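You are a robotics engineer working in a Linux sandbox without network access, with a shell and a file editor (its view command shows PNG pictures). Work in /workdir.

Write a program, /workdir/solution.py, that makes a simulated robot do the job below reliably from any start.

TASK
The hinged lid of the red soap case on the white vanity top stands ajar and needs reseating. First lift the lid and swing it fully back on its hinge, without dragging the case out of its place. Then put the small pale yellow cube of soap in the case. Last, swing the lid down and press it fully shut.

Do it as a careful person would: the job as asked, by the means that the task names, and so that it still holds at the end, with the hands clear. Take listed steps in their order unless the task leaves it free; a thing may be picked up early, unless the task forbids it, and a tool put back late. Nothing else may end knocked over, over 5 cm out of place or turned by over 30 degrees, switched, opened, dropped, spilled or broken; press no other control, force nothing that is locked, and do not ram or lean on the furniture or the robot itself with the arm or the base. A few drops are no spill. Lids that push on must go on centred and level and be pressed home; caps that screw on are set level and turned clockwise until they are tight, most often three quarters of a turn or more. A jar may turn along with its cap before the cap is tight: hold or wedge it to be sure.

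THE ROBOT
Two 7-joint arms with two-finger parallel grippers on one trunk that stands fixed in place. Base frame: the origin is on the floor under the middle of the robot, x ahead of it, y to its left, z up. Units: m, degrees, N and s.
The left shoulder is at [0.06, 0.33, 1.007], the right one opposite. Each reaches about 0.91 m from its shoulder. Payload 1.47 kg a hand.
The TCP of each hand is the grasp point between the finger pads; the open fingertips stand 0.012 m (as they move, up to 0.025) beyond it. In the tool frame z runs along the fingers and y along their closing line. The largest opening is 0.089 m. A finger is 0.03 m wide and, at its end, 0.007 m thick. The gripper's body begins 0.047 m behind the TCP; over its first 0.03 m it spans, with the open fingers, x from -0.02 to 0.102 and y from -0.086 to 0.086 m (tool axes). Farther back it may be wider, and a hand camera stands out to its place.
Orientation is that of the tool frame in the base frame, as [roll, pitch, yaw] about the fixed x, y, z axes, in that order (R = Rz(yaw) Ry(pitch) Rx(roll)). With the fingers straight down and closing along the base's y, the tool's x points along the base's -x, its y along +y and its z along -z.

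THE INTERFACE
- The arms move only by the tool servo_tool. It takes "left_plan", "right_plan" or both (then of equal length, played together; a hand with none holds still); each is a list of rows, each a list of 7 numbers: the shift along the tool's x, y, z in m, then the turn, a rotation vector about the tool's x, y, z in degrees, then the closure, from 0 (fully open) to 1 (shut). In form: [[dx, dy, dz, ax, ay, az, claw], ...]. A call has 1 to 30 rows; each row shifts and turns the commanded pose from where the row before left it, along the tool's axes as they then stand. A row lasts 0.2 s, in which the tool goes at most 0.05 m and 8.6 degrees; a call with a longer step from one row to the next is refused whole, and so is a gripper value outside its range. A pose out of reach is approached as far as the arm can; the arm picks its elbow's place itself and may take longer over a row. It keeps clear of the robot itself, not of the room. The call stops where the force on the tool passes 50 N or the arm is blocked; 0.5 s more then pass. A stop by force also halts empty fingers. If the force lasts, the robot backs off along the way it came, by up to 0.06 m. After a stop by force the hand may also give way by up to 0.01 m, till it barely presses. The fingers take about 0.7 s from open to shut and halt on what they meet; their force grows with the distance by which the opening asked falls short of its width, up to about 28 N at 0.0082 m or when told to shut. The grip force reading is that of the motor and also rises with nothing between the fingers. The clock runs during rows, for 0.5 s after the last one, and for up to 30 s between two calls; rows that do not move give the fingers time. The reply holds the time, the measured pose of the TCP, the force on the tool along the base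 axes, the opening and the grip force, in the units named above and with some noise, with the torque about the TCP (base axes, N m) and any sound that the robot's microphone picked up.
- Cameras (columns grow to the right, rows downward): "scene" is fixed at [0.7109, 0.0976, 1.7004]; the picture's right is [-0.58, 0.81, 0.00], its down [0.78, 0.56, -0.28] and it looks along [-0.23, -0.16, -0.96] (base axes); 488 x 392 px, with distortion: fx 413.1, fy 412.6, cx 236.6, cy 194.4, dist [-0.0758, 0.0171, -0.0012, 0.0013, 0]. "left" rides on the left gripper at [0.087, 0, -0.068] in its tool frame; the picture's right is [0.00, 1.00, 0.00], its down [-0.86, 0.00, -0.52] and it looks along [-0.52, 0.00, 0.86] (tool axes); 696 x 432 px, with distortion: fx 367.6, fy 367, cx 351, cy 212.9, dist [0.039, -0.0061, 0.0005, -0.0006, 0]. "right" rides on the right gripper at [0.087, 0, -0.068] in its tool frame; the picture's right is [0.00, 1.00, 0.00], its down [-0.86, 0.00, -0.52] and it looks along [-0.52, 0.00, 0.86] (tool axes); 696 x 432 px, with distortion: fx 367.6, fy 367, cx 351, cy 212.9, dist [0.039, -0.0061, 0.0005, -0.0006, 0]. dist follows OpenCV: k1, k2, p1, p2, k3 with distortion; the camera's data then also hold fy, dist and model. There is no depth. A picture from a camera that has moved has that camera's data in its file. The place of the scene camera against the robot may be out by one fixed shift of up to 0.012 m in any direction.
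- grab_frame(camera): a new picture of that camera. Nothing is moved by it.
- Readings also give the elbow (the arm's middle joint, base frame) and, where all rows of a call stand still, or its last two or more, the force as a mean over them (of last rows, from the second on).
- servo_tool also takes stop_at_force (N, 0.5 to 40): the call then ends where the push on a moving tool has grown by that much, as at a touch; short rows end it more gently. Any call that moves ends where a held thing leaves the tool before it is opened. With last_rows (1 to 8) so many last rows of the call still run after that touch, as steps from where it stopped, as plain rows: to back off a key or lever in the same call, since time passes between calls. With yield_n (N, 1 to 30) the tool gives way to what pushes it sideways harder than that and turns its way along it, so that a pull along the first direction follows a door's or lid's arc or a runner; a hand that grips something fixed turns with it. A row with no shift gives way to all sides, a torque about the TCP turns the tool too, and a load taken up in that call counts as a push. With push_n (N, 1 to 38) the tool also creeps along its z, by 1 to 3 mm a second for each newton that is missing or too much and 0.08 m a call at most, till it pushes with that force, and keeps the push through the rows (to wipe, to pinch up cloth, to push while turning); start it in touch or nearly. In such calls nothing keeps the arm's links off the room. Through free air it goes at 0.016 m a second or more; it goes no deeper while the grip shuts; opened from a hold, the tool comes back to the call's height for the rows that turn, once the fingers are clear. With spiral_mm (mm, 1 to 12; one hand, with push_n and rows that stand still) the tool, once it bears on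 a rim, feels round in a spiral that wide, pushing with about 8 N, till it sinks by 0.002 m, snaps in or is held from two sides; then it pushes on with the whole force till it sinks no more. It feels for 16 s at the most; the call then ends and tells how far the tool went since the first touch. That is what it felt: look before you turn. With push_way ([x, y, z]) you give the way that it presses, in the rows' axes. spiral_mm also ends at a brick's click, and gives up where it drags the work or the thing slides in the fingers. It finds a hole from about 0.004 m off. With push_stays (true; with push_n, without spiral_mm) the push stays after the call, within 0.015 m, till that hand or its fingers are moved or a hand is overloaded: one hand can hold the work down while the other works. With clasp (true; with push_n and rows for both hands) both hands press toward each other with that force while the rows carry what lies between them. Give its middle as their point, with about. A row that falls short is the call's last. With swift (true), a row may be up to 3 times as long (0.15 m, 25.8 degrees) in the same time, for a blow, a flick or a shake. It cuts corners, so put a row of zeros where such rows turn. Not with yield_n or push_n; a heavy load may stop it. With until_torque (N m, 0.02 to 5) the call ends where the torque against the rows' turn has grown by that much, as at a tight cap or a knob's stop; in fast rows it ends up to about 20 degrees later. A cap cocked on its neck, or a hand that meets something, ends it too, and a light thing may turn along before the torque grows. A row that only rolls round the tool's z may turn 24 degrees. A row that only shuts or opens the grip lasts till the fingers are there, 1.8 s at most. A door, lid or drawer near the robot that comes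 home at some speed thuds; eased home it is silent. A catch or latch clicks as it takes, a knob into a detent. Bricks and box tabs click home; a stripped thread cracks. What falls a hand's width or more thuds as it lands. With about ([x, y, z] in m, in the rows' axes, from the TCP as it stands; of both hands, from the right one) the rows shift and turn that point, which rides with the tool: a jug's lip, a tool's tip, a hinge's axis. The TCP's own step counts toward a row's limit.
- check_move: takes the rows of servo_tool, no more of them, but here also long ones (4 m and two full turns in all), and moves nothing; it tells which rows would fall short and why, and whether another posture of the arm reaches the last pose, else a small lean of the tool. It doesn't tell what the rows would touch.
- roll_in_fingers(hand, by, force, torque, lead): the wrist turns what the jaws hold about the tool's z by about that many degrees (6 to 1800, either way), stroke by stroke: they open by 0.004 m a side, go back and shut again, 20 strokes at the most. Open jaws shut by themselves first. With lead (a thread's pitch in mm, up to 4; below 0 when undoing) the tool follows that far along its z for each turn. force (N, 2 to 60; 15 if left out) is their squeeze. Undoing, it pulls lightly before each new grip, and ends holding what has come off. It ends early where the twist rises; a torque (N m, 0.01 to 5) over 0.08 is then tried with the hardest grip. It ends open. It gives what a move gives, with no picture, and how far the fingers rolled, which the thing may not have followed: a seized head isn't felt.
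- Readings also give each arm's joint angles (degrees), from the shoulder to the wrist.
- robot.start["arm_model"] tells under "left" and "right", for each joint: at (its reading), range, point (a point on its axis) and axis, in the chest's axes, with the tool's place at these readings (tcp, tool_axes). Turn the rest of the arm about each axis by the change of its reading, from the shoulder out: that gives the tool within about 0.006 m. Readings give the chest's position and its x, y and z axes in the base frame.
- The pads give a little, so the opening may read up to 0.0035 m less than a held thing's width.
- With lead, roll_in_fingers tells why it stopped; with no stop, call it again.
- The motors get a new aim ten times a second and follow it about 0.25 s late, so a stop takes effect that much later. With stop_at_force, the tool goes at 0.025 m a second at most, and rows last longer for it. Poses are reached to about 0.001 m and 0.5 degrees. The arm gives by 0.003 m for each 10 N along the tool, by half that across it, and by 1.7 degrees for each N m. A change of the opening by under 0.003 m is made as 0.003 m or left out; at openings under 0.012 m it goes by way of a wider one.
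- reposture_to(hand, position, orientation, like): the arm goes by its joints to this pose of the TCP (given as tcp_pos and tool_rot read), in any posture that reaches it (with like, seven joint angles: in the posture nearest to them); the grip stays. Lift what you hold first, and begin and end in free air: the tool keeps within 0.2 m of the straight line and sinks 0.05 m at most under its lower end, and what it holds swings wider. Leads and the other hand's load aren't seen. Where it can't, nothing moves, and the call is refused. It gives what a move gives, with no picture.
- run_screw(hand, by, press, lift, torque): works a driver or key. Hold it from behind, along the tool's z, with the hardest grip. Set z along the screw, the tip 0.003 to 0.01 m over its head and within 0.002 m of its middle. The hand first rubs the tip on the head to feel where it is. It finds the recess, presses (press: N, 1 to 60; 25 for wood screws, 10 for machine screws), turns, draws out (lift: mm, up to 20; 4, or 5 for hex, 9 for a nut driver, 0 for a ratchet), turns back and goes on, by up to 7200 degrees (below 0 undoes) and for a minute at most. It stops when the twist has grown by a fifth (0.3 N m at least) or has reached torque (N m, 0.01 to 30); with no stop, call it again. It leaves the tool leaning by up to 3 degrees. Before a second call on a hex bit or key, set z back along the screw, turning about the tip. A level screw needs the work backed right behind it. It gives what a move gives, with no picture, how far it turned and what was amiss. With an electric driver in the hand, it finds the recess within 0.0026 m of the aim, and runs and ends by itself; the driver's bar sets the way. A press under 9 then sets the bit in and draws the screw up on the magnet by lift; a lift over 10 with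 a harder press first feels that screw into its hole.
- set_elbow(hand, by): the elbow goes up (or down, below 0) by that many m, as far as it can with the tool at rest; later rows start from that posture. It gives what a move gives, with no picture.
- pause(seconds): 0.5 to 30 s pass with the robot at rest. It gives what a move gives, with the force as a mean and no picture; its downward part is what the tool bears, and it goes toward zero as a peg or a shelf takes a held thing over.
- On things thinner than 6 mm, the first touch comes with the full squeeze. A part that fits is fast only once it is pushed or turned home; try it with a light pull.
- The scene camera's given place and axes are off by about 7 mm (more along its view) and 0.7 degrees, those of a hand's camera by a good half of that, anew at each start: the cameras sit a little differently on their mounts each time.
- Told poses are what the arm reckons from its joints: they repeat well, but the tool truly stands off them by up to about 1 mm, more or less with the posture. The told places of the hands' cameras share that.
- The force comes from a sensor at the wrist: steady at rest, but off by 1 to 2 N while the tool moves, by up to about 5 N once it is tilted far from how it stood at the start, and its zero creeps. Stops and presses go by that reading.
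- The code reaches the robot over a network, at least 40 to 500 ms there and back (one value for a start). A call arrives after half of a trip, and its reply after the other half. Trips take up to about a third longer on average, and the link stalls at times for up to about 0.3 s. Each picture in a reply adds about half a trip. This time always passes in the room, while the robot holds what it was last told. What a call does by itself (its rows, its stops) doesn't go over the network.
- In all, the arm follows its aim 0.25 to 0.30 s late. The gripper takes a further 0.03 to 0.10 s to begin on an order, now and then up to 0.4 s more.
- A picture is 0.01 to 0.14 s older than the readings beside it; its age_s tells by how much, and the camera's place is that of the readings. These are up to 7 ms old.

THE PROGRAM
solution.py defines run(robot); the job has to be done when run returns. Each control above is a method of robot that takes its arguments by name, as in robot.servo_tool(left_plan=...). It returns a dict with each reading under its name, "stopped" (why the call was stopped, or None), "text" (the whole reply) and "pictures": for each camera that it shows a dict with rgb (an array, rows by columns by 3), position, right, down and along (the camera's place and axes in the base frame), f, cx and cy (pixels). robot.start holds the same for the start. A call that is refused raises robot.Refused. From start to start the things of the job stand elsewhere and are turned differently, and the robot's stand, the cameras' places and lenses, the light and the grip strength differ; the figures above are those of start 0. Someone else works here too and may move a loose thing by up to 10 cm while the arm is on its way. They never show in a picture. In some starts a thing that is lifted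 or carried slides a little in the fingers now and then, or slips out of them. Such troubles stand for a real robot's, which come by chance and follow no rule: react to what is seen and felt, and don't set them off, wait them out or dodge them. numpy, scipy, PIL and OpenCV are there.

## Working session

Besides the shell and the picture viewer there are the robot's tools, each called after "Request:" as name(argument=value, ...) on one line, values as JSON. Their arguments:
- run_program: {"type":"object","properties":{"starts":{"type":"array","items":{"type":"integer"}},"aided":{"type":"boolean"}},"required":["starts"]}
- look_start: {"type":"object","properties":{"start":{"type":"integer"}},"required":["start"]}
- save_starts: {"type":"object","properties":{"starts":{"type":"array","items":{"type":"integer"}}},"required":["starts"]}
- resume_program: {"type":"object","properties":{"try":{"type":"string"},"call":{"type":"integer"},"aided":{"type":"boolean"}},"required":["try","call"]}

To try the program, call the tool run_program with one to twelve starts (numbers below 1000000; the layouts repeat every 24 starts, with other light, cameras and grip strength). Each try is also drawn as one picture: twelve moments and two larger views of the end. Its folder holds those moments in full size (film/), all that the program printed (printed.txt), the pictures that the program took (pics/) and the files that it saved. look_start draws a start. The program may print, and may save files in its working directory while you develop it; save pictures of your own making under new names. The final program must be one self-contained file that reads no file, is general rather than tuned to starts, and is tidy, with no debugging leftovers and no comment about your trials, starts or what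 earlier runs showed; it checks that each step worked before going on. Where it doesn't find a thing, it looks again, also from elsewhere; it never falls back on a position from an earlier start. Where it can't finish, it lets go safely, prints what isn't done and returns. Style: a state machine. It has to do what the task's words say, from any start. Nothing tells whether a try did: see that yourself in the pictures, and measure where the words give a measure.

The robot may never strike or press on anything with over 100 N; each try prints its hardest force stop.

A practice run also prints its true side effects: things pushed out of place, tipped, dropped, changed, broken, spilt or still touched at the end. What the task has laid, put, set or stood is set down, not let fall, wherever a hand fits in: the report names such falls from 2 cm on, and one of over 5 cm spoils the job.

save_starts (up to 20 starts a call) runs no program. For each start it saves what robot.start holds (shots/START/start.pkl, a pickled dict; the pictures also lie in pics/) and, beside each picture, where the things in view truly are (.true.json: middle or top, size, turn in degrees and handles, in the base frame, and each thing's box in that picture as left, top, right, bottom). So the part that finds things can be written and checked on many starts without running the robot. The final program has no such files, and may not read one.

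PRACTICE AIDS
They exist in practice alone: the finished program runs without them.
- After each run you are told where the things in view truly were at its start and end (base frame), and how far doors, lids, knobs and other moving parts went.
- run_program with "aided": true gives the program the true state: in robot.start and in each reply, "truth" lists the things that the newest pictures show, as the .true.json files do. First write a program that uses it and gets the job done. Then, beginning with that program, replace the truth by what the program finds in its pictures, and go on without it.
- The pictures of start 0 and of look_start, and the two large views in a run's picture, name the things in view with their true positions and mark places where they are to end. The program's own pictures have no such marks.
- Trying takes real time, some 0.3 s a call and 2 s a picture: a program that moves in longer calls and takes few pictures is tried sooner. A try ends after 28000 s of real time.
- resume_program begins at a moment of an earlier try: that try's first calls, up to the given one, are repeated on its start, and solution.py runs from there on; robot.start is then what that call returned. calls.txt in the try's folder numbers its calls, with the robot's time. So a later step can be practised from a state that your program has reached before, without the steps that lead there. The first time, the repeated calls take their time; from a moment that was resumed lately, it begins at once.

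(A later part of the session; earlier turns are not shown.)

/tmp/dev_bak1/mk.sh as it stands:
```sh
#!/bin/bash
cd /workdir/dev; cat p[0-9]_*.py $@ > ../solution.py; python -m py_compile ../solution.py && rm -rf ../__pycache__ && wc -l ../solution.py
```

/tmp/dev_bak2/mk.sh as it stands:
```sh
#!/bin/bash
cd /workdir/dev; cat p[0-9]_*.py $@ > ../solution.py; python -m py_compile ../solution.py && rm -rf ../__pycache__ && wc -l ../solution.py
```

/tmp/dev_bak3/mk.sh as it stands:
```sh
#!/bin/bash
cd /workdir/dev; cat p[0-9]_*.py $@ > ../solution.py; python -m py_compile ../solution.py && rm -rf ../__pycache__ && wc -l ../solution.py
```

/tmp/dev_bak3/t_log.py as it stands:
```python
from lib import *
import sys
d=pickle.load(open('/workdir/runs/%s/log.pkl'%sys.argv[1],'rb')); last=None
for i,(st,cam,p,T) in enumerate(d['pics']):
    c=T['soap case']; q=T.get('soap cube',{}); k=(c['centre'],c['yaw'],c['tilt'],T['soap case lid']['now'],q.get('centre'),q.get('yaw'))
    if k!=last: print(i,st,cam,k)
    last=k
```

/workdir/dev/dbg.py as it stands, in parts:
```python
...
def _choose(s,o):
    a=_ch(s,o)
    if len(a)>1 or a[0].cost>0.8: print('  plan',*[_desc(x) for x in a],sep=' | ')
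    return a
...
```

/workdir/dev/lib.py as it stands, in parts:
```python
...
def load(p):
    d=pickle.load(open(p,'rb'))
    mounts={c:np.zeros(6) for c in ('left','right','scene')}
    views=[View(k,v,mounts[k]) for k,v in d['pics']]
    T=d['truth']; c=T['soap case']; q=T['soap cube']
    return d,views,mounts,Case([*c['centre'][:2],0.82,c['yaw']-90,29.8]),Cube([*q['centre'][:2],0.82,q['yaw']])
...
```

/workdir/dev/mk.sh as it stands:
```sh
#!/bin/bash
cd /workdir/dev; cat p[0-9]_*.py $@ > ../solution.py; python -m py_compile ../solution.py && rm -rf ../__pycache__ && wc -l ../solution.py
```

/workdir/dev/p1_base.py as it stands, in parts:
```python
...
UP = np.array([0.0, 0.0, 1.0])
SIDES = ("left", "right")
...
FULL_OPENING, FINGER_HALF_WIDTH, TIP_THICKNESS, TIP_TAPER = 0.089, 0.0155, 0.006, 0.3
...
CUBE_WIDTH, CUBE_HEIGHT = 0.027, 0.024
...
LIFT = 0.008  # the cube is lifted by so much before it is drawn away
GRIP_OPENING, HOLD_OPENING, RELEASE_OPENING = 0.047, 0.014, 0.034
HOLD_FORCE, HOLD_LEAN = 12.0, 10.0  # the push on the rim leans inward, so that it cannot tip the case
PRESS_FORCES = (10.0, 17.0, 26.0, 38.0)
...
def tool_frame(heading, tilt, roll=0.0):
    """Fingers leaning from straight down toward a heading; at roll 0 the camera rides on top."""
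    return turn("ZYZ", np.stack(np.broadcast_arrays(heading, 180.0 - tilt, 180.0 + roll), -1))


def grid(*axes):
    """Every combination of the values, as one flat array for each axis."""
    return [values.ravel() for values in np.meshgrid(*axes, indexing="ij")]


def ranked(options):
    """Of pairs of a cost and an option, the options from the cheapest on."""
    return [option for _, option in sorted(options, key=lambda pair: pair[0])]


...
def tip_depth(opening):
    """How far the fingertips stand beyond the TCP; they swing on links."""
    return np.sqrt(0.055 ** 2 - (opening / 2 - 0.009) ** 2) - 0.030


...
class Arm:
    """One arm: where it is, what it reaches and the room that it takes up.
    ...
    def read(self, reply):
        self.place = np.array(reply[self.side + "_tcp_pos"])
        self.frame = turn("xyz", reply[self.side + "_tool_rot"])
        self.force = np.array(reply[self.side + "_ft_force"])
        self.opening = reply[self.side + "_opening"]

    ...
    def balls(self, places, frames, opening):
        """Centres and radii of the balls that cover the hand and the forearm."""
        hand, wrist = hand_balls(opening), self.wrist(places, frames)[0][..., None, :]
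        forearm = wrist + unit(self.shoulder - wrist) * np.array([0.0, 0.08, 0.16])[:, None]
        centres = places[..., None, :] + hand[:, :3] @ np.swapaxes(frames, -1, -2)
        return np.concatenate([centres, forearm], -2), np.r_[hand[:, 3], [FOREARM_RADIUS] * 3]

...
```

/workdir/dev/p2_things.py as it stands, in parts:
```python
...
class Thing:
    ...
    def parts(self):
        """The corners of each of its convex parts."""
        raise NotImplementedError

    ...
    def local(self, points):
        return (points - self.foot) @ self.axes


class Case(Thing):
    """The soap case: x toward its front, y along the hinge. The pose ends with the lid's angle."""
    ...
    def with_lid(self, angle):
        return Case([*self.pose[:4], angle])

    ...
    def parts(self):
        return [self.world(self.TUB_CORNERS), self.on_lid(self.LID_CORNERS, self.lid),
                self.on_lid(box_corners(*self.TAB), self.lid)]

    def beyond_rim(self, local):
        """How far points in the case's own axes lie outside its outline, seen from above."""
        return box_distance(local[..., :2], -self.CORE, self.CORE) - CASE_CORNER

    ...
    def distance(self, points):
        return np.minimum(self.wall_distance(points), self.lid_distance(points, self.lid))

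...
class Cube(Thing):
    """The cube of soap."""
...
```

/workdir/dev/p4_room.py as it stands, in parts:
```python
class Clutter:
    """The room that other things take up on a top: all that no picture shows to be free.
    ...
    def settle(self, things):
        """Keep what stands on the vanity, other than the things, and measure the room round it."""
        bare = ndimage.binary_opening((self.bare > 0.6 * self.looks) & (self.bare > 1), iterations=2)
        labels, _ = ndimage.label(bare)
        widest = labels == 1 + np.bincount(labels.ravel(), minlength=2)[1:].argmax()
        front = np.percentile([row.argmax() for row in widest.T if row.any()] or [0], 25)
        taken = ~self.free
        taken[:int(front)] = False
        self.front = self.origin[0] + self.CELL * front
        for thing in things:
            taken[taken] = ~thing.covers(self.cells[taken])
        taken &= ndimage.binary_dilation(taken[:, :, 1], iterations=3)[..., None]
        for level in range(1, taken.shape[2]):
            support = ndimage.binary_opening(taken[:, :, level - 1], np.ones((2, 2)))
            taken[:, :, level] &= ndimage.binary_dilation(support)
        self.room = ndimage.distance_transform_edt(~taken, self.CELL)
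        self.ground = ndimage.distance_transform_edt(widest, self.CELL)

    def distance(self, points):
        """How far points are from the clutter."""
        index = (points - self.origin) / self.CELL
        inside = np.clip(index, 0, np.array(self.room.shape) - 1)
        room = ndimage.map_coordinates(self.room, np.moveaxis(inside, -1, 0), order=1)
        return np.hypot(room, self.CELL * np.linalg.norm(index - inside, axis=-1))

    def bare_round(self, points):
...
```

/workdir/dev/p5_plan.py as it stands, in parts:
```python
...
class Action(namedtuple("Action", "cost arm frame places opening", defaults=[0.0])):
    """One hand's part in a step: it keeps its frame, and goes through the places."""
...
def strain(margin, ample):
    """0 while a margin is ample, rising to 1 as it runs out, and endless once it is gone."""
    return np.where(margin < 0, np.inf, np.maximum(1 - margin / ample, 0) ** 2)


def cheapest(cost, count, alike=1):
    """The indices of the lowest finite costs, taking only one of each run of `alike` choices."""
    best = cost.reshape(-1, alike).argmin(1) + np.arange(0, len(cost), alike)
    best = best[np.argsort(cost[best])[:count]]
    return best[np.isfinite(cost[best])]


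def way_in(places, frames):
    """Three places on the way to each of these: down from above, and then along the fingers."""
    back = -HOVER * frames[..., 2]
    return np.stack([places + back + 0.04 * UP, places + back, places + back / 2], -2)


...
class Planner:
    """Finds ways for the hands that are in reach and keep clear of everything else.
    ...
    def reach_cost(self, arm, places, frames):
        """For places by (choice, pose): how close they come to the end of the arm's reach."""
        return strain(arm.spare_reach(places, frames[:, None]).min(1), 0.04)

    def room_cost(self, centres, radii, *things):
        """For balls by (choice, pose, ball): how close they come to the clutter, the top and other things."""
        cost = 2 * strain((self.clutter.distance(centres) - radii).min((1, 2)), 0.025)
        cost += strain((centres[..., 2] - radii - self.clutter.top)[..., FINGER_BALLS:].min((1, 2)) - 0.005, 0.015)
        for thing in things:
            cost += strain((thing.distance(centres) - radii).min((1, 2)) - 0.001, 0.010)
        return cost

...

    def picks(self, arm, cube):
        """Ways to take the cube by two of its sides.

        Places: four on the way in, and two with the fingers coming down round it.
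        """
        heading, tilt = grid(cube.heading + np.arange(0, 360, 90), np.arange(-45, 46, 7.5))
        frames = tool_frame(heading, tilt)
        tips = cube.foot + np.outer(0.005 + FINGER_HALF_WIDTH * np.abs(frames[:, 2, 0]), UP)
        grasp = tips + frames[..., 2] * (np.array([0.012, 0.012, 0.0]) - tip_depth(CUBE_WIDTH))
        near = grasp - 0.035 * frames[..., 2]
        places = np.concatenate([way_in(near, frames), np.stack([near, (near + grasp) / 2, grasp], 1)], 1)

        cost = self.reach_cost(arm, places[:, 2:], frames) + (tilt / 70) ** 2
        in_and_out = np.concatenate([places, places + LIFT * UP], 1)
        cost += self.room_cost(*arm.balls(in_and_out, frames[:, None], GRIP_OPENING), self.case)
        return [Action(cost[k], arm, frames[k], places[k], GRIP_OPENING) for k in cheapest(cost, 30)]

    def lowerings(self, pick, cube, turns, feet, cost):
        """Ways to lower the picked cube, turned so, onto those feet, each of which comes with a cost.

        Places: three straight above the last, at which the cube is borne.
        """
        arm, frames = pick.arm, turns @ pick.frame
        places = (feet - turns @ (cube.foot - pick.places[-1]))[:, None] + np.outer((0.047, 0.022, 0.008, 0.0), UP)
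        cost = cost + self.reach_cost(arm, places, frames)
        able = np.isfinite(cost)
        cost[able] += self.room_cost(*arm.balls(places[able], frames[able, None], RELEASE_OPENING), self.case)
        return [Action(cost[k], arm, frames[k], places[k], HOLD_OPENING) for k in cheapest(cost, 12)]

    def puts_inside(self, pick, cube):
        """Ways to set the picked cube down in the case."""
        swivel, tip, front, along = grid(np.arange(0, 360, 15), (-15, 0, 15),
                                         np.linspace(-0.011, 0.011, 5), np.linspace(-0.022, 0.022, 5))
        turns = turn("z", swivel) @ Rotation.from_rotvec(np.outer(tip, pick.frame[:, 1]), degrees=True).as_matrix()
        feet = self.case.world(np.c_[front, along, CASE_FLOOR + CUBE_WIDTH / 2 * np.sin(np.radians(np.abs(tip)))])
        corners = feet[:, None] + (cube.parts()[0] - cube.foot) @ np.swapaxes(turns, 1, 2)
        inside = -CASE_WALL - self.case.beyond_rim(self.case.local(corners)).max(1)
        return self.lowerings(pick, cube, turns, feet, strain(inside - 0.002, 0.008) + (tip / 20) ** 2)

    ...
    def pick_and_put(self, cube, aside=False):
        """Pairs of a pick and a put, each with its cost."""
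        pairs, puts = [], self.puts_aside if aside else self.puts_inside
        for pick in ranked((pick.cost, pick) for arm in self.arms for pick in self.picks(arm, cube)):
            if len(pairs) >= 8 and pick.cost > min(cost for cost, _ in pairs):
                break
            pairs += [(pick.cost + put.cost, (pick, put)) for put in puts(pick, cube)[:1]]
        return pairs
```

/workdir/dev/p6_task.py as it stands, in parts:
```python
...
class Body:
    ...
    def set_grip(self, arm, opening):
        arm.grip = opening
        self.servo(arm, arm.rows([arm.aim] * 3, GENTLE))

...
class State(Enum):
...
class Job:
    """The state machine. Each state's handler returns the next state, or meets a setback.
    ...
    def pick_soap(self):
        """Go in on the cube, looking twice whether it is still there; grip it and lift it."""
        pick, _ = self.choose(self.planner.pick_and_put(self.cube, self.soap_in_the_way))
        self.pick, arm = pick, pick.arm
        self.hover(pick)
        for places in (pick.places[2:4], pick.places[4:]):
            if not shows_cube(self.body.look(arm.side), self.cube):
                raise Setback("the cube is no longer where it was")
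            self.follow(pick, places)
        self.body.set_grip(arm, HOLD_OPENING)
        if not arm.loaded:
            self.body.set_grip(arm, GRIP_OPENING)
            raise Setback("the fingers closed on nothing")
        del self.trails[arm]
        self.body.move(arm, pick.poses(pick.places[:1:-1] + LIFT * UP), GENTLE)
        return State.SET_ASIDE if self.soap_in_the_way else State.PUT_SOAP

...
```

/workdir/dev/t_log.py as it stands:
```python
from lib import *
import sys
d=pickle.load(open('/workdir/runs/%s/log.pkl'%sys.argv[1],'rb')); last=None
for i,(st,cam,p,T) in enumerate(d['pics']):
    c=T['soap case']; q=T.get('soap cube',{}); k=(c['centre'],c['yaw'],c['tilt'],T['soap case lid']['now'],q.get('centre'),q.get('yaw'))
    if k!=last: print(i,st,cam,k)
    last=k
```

View /workdir/view/sheet.png

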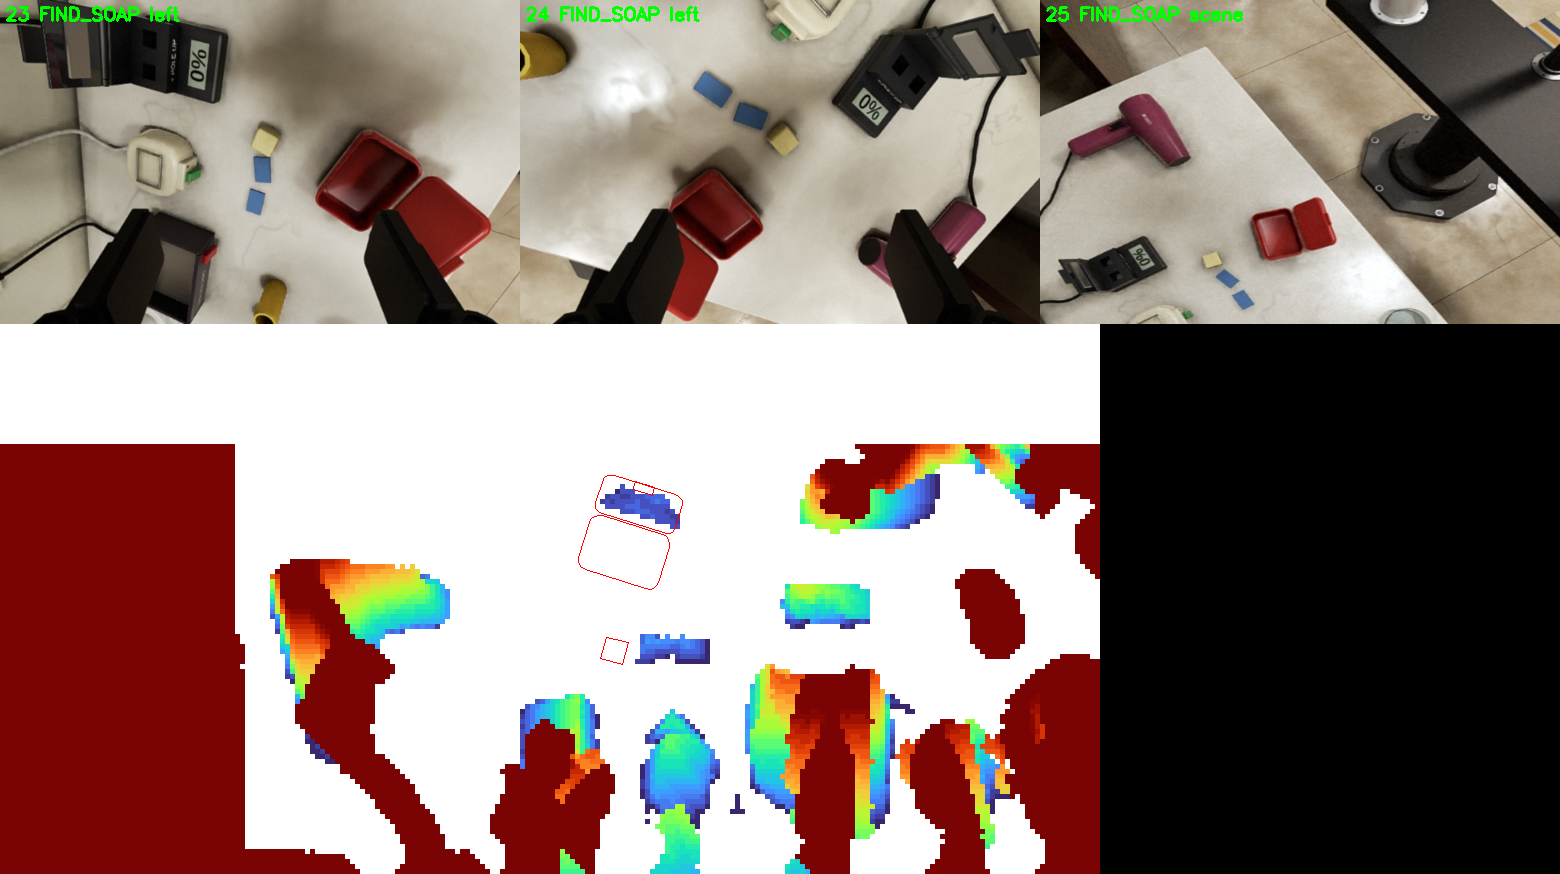

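```bash
cd /workdir/dev && cat > t_cubes.py <<'EOF'
from lib import *
import sys
from multiprocessing import Pool
W=pickle.load(open('/tmp/worlds.pkl','rb'))
def one(s):
    w=W[s]; rng=np.random.default_rng(s); arms=[Arm(x,w['start']) for x in SIDES]
    case=Case(w['case']); C=Clutter(case.foot[2]); C.room,C.ground,C.front=w['room'].astype(float),w['ground'],w['front']
    if 'signed' in sys.argv: C.room=C.room-np.maximum(ndimage.distance_transform_edt(C.room==0,C.CELL)-C.CELL,0)
    out=[]
    while len(out)<25:
        r,a=rng.uniform(0.02,0.10),rng.uniform(0,6.28)
        q=Cube([*(w['cube'][:3]+[r*np.cos(a),r*np.sin(a),0]),rng.uniform(0,90)]); P=q.parts()[0]
        if P[:,0].min()<C.front or C.distance(P+0.006*UP).min()<0.004 or case.beyond_rim(case.local(P)).min()<0.004: continue
        c=[]
        for lid,aside in ((130,False),(38,True)):
            c.append(min([x for x,_ in Planner(arms,case.with_lid(lid),C).pick_and_put(q,aside)],default=np.inf))
            if c[0]<4: break
        out.append((s,min(c),c[0],np.round(q.pose,3).tolist(),round(1e3*C.distance(P+0.006*UP).min()),round(1e3*case.beyond_rim(case.local(P)).min()),np.round(1e3*case.local(q.foot)[:2]).tolist()))
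    return out
with Pool(2) as p: R=sum(p.map(one,list(W)),[])
c=np.array([r[1] for r in R]); print(len(R),'none',np.isinf(c).sum(),'>4',((c>4)&np.isfinite(c)).sum(),'>2',((c>2)&(c<=4)).sum(),'aside',sum(r[1]<r[2] for r in R))
for r in R:
    if np.isinf(r[1]): print(r[0],*r[3:])
EOF
time python t_cubes.py
```

```text
500 none 31 >4 0 >2 27 aside 23
0 [0.641, -0.123, 0.821, 48.732] 4 152 [202.0, 30.0]
2 [0.799, 0.018, 0.823, 9.409] 7 153 [-189.0, -115.0]
6 [0.626, -0.201, 0.822, 21.493] 8 381 [-418.0, 136.0]
6 [0.591, -0.321, 0.822, 5.334] 46 494 [-508.0, 221.0]
9 [0.637, -0.196, 0.821, 70.394] 6 176 [-96.0, 226.0]
10 [0.608, -0.299, 0.822, 38.296] 23 355 [173.0, -393.0]
10 [0.611, -0.322, 0.822, 30.439] 34 378 [187.0, -412.0]
10 [0.63, -0.294, 0.822, 38.116] 5 348 [190.0, -378.0]
10 [0.587, -0.31, 0.822, 3.988] 48 372 [160.0, -413.0]
11 [0.587, 0.107, 0.819, 13.292] 78 6 [-53.0, 60.0]
11 [0.655, 0.102, 0.819, 23.233] 17 11 [-62.0, -8.0]
12 [0.841, 0.043, 0.82, 80.668] 12 245 [165.0, 270.0]
12 [0.831, 0.037, 0.82, 9.755] 16 234 [169.0, 259.0]
12 [0.787, -0.046, 0.82, 17.308] 7 240 [240.0, 198.0]
12 [0.81, 0.006, 0.82, 71.083] 4 232 [194.0, 232.0]
12 [0.808, 0.025, 0.82, 36.831] 16 219 [176.0, 234.0]
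13 [0.752, 0.081, 0.821, 73.593] 4 68 [116.0, 32.0]
13 [0.692, 0.072, 0.821, 22.345] 11 8 [61.0, 5.0]
13 [0.856, 0.067, 0.821, 2.711] 5 168 [218.0, 50.0]
13 [0.699, 0.082, 0.821, 11.225] 12 12 [65.0, 17.0]
13 [0.692, 0.067, 0.821, 45.673] 8 10 [63.0, 1.0]
13 [0.696, 0.08, 0.821, 48.088] 10 11 [63.0, 14.0]
13 [0.803, 0.122, 0.821, 47.983] 15 107 [151.0, 86.0]
14 [0.719, 0.017, 0.822, 49.353] 62 7 [59.0, -0.0]
14 [0.776, -0.008, 0.822, 87.969] 20 5 [48.0, -62.0]
14 [0.81, 0.074, 0.822, 29.078] 14 90 [136.0, -75.0]
21 [0.756, -0.064, 0.82, 23.687] 33 16 [-16.0, -83.0]
21 [0.765, -0.102, 0.82, 10.89] 8 10 [-50.0, -62.0]
21 [0.781, -0.097, 0.82, 2.647] 19 29 [-57.0, -77.0]
22 [0.637, 0.234, 0.821, 46.424] 17 223 [-108.0, 276.0]
23 [0.565, 0.163, 0.818, 34.494] 104 12 [-65.0, 29.0]
real	2m36.236s
user	4m49.617s
sys	0m1.038s
```

```bash
cd /workdir/dev && grep -c "CLUTTER_SLACK" p[0-9]_*.py; python - <<'EOF'
p=open('p1_base.py').read()
if 'CLUTTER_SLACK' not in p:
    p=p.replace('''GRIP_OPENING, HOLD_OPENING, RELEASE_OPENING = 0.047, 0.014, 0.034
''','''CLUTTER_SLACK = 0.010  # the map draws things too large; where there is no other way, a hand may cut into it so far
GRIP_OPENINGS, HOLD_OPENING, RELEASE_OPENING = (0.047, 0.038), 0.014, 0.034
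''')
    open('p1_base.py','w').write(p)

    p=open('p4_room.py').read()
    p=p.replace('''        self.room = ndimage.distance_transform_edt(~taken, self.CELL)
''','''        depth = ndimage.distance_transform_edt(taken, self.CELL) - self.CELL
        self.room = np.where(taken, -depth, ndimage.distance_transform_edt(~taken, self.CELL))
''')
    p=p.replace('''        """How far points are from the clutter."""''','''        """How far points are from the clutter, below 0 inside it."""''')
    p=p.replace('''        return np.hypot(room, self.CELL * np.linalg.norm(index - inside, axis=-1))
''','''        off_map = self.CELL * np.linalg.norm(index - inside, axis=-1)
        return np.where(off_map > 0, np.hypot(np.maximum(room, 0), off_map), room)
''')
    open('p4_room.py','w').write(p)

    p=open('p5_plan.py').read()
    p=p.replace('''        cost = 2 * strain((self.clutter.distance(centres) - radii).min((1, 2)), 0.025)
''','''        room = (self.clutter.distance(centres) - radii).min((1, 2))
        cost = np.where(room >= 0, 2 * strain(room, 0.025), 5 + 8 * strain(room + CLUTTER_SLACK, CLUTTER_SLACK))
''')
    old=p[p.index('    def picks(self, arm, cube):'):p.index('    def lowerings(')]
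    new='''    def picks(self, arm, cube, opening):
        """Ways to take the cube by two of its sides; fingers that come askew turn it square as they close.

        Places: four on the way in, and two with the fingers coming down round it.
        """
        side, askew, tilt = grid(np.arange(0, 360, 90), (-15, 0, 15), np.arange(-45, 46, 7.5))
        frames = tool_frame(cube.heading + side + askew, tilt)
        tips = cube.foot + np.outer(0.005 + FINGER_HALF_WIDTH * np.abs(frames[:, 2, 0]), UP)
        grasp = tips + frames[..., 2] * (np.array([0.012, 0.012, 0.0]) - tip_depth(CUBE_WIDTH))
        near = grasp - 0.035 * frames[..., 2]
        places = np.concatenate([way_in(near, frames), np.stack([near, (near + grasp) / 2, grasp], 1)], 1)

        play = (opening - CUBE_WIDTH * np.abs(frames[..., 1] @ cube.axes).sum(1)) / 2
        cost = self.reach_cost(arm, places[:, 2:], frames) + (tilt / 70) ** 2 + (askew / 15) ** 2
        cost += 2 * strain(play - 0.002, 0.008)
        in_and_out = np.concatenate([places, places + LIFT * UP], 1)
        cost += self.room_cost(*arm.balls(in_and_out, frames[:, None], opening), self.case)
        return [Action(cost[k], arm, frames[k], places[k], opening) for k in cheapest(cost, 30)]

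'''
    p=p.replace(old,new)
    p=p.replace('''        pairs, puts = [], self.puts_aside if aside else self.puts_inside
        for pick in ranked((pick.cost, pick) for arm in self.arms for pick in self.picks(arm, cube)):
''','''        pairs, puts = [], self.puts_aside if aside else self.puts_inside
        picks = [pick for arm, opening in product(self.arms, GRIP_OPENINGS) for pick in self.picks(arm, cube, opening)]
        for pick in sorted(picks, key=lambda pick: pick.cost):
''')
    p=p.replace('''        corners = feet[:, None] + (cube.parts()[0] - cube.foot) @ np.swapaxes(turns, 1, 2)
''','''        held = Cube([0, 0, 0, np.degrees(np.arctan2(pick.frame[1, 1], pick.frame[0, 1]))])
        corners = feet[:, None] + held.parts()[0] @ np.swapaxes(turns, 1, 2)
''')
    open('p5_plan.py','w').write(p)
    p=open('p6_task.py').read()
    p=p.replace('self.body.set_grip(arm, GRIP_OPENING)','self.body.set_grip(arm, pick.opening)')
    open('p6_task.py','w').write(p)
EOF
grep -n "GRIP_OPENING" p[0-9]_*.py; time python t_cubes.py signed
```

```text
p1_base.py:0
p2_things.py:0
p3_vision.py:0
p4_room.py:0
p5_plan.py:0
p6_task.py:0
p1_base.py:60:GRIP_OPENINGS, HOLD_OPENING, RELEASE_OPENING = (0.047, 0.038), 0.014, 0.034
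p5_plan.py:294:        picks = [pick for arm, opening in product(self.arms, GRIP_OPENINGS) for pick in self.picks(arm, cube, opening)]
500 none 2 >4 8 >2 55 aside 24
13 [0.692, 0.072, 0.821, 22.345] 11 8 [61.0, 5.0]
13 [0.856, 0.067, 0.821, 2.711] 5 168 [218.0, 50.0]
real	3m41.970s
user	6m47.701s
sys	0m0.816s
```

```bash
cd /workdir && grep -n reposture runs/032_start13/calls.txt | tr '\n' ';' | cut -c1-600; sed -i "s/    if len(a)>1 or a\[0\].cost>0.8: print('  plan',\*\[_desc(x) for x in a\],sep=' | ')/    if len(a)>1 or a[0].cost>0.8: print('  plan',*[_desc(x)+(' narrow' if 0.03<x.opening<0.045 else '') for x in a],sep=' | ')/" dev/dbg.py; dev/mk.sh dbg.py
```

```text
4:4 10.7 s reposture_to;8:8 21.6 s reposture_to;23:23 45.5 s reposture_to;35:35 68.6 s reposture_to;60:60 130.4 s reposture_to;67:67 144.3 s reposture_to;73:73 156.2 s reposture_to;79:79 169.8 s reposture_to;85:85 173.1 s reposture_to;88:88 175.5 s reposture_to;103:103 199.1 s reposture_to;115:115 221.7 s reposture_to;124:124 242.3 s reposture_to;144:144 283.6 s reposture_to;147:147 286.1 s reposture_to;150:150 288.6 s reposture_to;165:165 312.4 s reposture_to;177:177 335.1 s reposture_to;186:186 355.7 s reposture_to;190:190 359.2 s reposture_to;193:193 361.6 s reposture_to;208:208 385.2 s rep
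1559 ../solution.py
```

Request:
resume_program(try="032_start13", call=150, aided=true)

```text
start 13: the program ran to its end; ended at 678 s after 218 calls; force stops 0; side effects: none; picture: runs/033_start13/film.png
truly, at the start (base frame, m): soap case lid middle [0.626, 0.089, 0.875], turned to 29.8 degrees (shut 0.0, open 130.0); soap cube middle [0.777, 0.071, 0.832], turned -9.0 degrees; soap case middle [0.633, 0.087, 0.836], turned 72.0 degrees; drinking glass middle [0.569, 0.34, 0.868], turned -90.0 degrees; hair roller middle [0.689, 0.3, 0.851], turned -90.0 degrees; hair roller middle [0.689, 0.36, 0.851], turned -90.0 degrees; hair dryer middle [0.749, -0.22, 0.852], turned -90.0 degrees
truly, at the end (base frame, m): soap case lid middle [0.63, 0.086, 0.858], turned to -0.0 degrees (shut 0.0, open 130.0); soap case middle [0.629, 0.086, 0.836], turned 73.0 degrees; brush head middle [0.678, 0.52, 1.032], turned to -0.0 degrees (shut 0.0, open 360.0); drinking glass middle [0.569, 0.34, 0.868], turned -90.0 degrees; toothbrush button middle [0.674, 0.52, 0.91], slid to -0.0 (shut 0.0, open 0.003)
truly, parts that move: soap case lid turns from 0 (shut) to 130 (open) degrees: 29.8 at the start, -0 to 130 on the way, -0 at the end; brush head turns from 0 (shut) to 360 (open) degrees: -0 at the start, -0 to -0 on the way, -0 at the end; toothbrush button slides from 0 (shut) to 3 (open) mm: -0 at the start, -0 to -0 on the way, -0 at the end; roller heater switch turns from -9 (shut) to 9 (open) degrees: -9 at the start, -9 to -9 on the way, -9 at the end; vaporiser switch turns from -9 (shut) to 9 (open) degrees: -9 at the start, -9 to -9 on the way, -9 at the end; charger contact lid turns from 0 (shut) to 100 (open) degrees: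 100 at the start, 100 to 100 on the way, 100 at the end; hair dryer switch turns from -9 (shut) to 9 (open) degrees: -9 at the start, -9 to -9 on the way, -9 at the end; vanity top right drawer slides from 0 (shut) to 362 (open) mm: 0 at the start, 0 to 0 on the way, 0 at the end
#33 t340 ([-0.3, -1.5, 1.3, -0.5, 0.1], 130.0) FIND_SOAP
  plan | l 2.44 t15 h-15 c-15 narrow | l 0.03 t15 h-15 c-15
Setback in taking the soap: the cube is no longer where it was
#89 t439 ([-0.2, -1.3, 1.3, -0.5, 0.1], 130.0) FIND_SOAP
  plan | r 0.27 t30 h-10 c170 | r 0.37 t30 h-25 c155
#141 t533 ([0.1, -1.6, 1.2, -0.2, 0.4], 130.0) LOWER_LID
  plan | r 0.04 t25 h90 c-0 | l 0.00 t25 h-17 c-17
#188 t621 ([0.6, -1.2, 1.2, -0.6, -0.9], 37.2) PRESS_LID
   #197 l 10.3  F [-1.4, 1.6, 9.0] z 0.8877 heard: click
#218 t677 ([0.3, -1.1, 1.2, -0.6, -0.0], -0.0) DONE
Done: the lid was swung back, the soap is in the case and the lid is shut.
end t677 calls 218 pics 55 cpu 35
```

```bash
cd /workdir && R=$(ls runs | tail -1); python dev/t_log.py $R | cut -c1-120; python - <<EOF
import pickle
d=pickle.load(open('/workdir/runs/$R/log.pkl','rb')); last=None
for i,(st,cam,p,T) in enumerate(d['pics']):
    k=[(n,t['centre']) for n,t in T.items() if 'mat' in n]
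    if k!=last: print(i,k)
    last=k
EOF
cat > dev/dbg3.py <<'EOF'

_pk=Planner.picks
def _picks(s,arm,cube,opening):
    P=_pk(s,arm,cube,opening)
    return [p._replace(cost=p.cost/10) for p in P if np.abs(p.frame[:,1]@cube.axes).max()<0.98 and opening<0.04]
Planner.picks=_picks
Job.lower_lid=lambda s: State.DONE
EOF
dev/mk.sh dbg.py dbg3.py
```

```text
0 None left ([0.631, 0.087, 0.836], 73.0, 0, 130.0, [0.75, 0.076, 0.832], -12.0)
13 FIND_SOAP left ([0.631, 0.087, 0.836], 73.0, 0, 130.0, [0.764, -0.005, 0.832], -10.0)
28 FIND_SOAP left ([0.631, 0.087, 0.836], 73.0, 0, 130.0, [0.635, 0.084, 0.883], -25.0)
31 FIND_SOAP left ([0.631, 0.087, 0.836], 73.0, 0, 130.0, [0.635, 0.085, 0.836], -25.0)
39 LOWER_LID left ([0.631, 0.088, 0.836], 73.0, 0, 130.0, [0.635, 0.087, 0.836], -25.0)
42 LOWER_LID left ([0.629, 0.086, 0.836], 73.0, 0, 37.2, [0.633, 0.085, 0.836], -25.0)
50 PRESS_LID left ([0.629, 0.086, 0.836], 73.0, 0, -0.0, [0.633, 0.085, 0.836], -25.0)
0 []
3 [('mosquito mat', [0.749, 0.12, 0.822])]
4 [('mosquito mat', [0.749, 0.17, 0.822])]
17 [('mosquito mat', [0.749, 0.12, 0.822])]
18 [('mosquito mat', [0.749, 0.17, 0.822])]
1566 ../solution.py
```

Request:
resume_program(try="031_start3", call=83, aided=true)

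```text
start 3: the program ran to its end; ended at 388 s after 84 calls; force stops 0; side effects: none; picture: runs/034_start3/film.png
truly, at the start (base frame, m): soap case lid middle [0.602, 0.064, 0.875], turned to 29.8 degrees (shut 0.0, open 130.0); soap cube middle [0.604, -0.025, 0.832], turned -100.0 degrees; soap case middle [0.609, 0.063, 0.836], turned 85.0 degrees; drinking glass middle [0.569, 0.29, 0.868], turned -90.0 degrees; hair roller middle [0.689, 0.25, 0.851], turned -90.0 degrees
truly, at the end (base frame, m): soap case lid middle [0.547, 0.069, 0.876], turned to 130.0 degrees (shut 0.0, open 130.0); soap cube middle [0.605, 0.064, 0.836], turned -9.0 degrees; soap case middle [0.607, 0.064, 0.836], turned 85.0 degrees; brush head middle [0.678, 0.47, 1.032], turned to -0.0 degrees (shut 0.0, open 360.0); drinking glass middle [0.569, 0.29, 0.868], turned -90.0 degrees; toothbrush button middle [0.674, 0.47, 0.91], slid to -0.0 (shut 0.0, open 0.003)
truly, parts that move: soap case lid turns from 0 (shut) to 130 (open) degrees: 29.8 at the start, 29.6 to 130 on the way, 130 at the end; toothbrush button slides from 0 (shut) to 3 (open) mm: -0 at the start, -0 to -0 on the way, -0 at the end; roller heater switch turns from -9 (shut) to 9 (open) degrees: -9 at the start, -9 to -9 on the way, -9 at the end; vaporiser switch turns from -9 (shut) to 9 (open) degrees: -9 at the start, -9 to -9 on the way, -9 at the end; charger contact lid turns from 0 (shut) to 100 (open) degrees: 100 at the start, 100 to 100 on the way, 100 at the end; hair dryer switch turns from -9 (shut) to 9 (open) degrees: -9 at the start, -9 to -9 on the way, -9 at the end; vanity top right drawer slides from 0 (shut) to 362 (open) mm: 0 at the start, 0 to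 0 on the way, 0 at the end; brush head turns from 0 (shut) to 360 (open) degrees: -0 at the start, -0 to -0 on the way, -0 at the end
#33 t274 ([0.2, -0.8, -0.1, -0.4, 0.8], 130.0) FIND_SOAP
  plan | l 0.28 t0 h-85 c-85 narrow | l 0.00 t0 h-10 c-10
#84 t385 ([-0.5, -0.6, 0.1, -0.5, -0.4], 130.0) LOWER_LID
Done: the lid was swung back, the soap is in the case and the lid is shut.
end t385 calls 84 pics 22 cpu 14
```

```bash
cd /workdir && dev/mk.sh && awk 'length>120{print FNR": "length}' solution.py; grep -n "pickle\|open(\|truth\|_log" solution.py; cp solution.py /tmp/final_v1.py
```

```text
1498 ../solution.py
```

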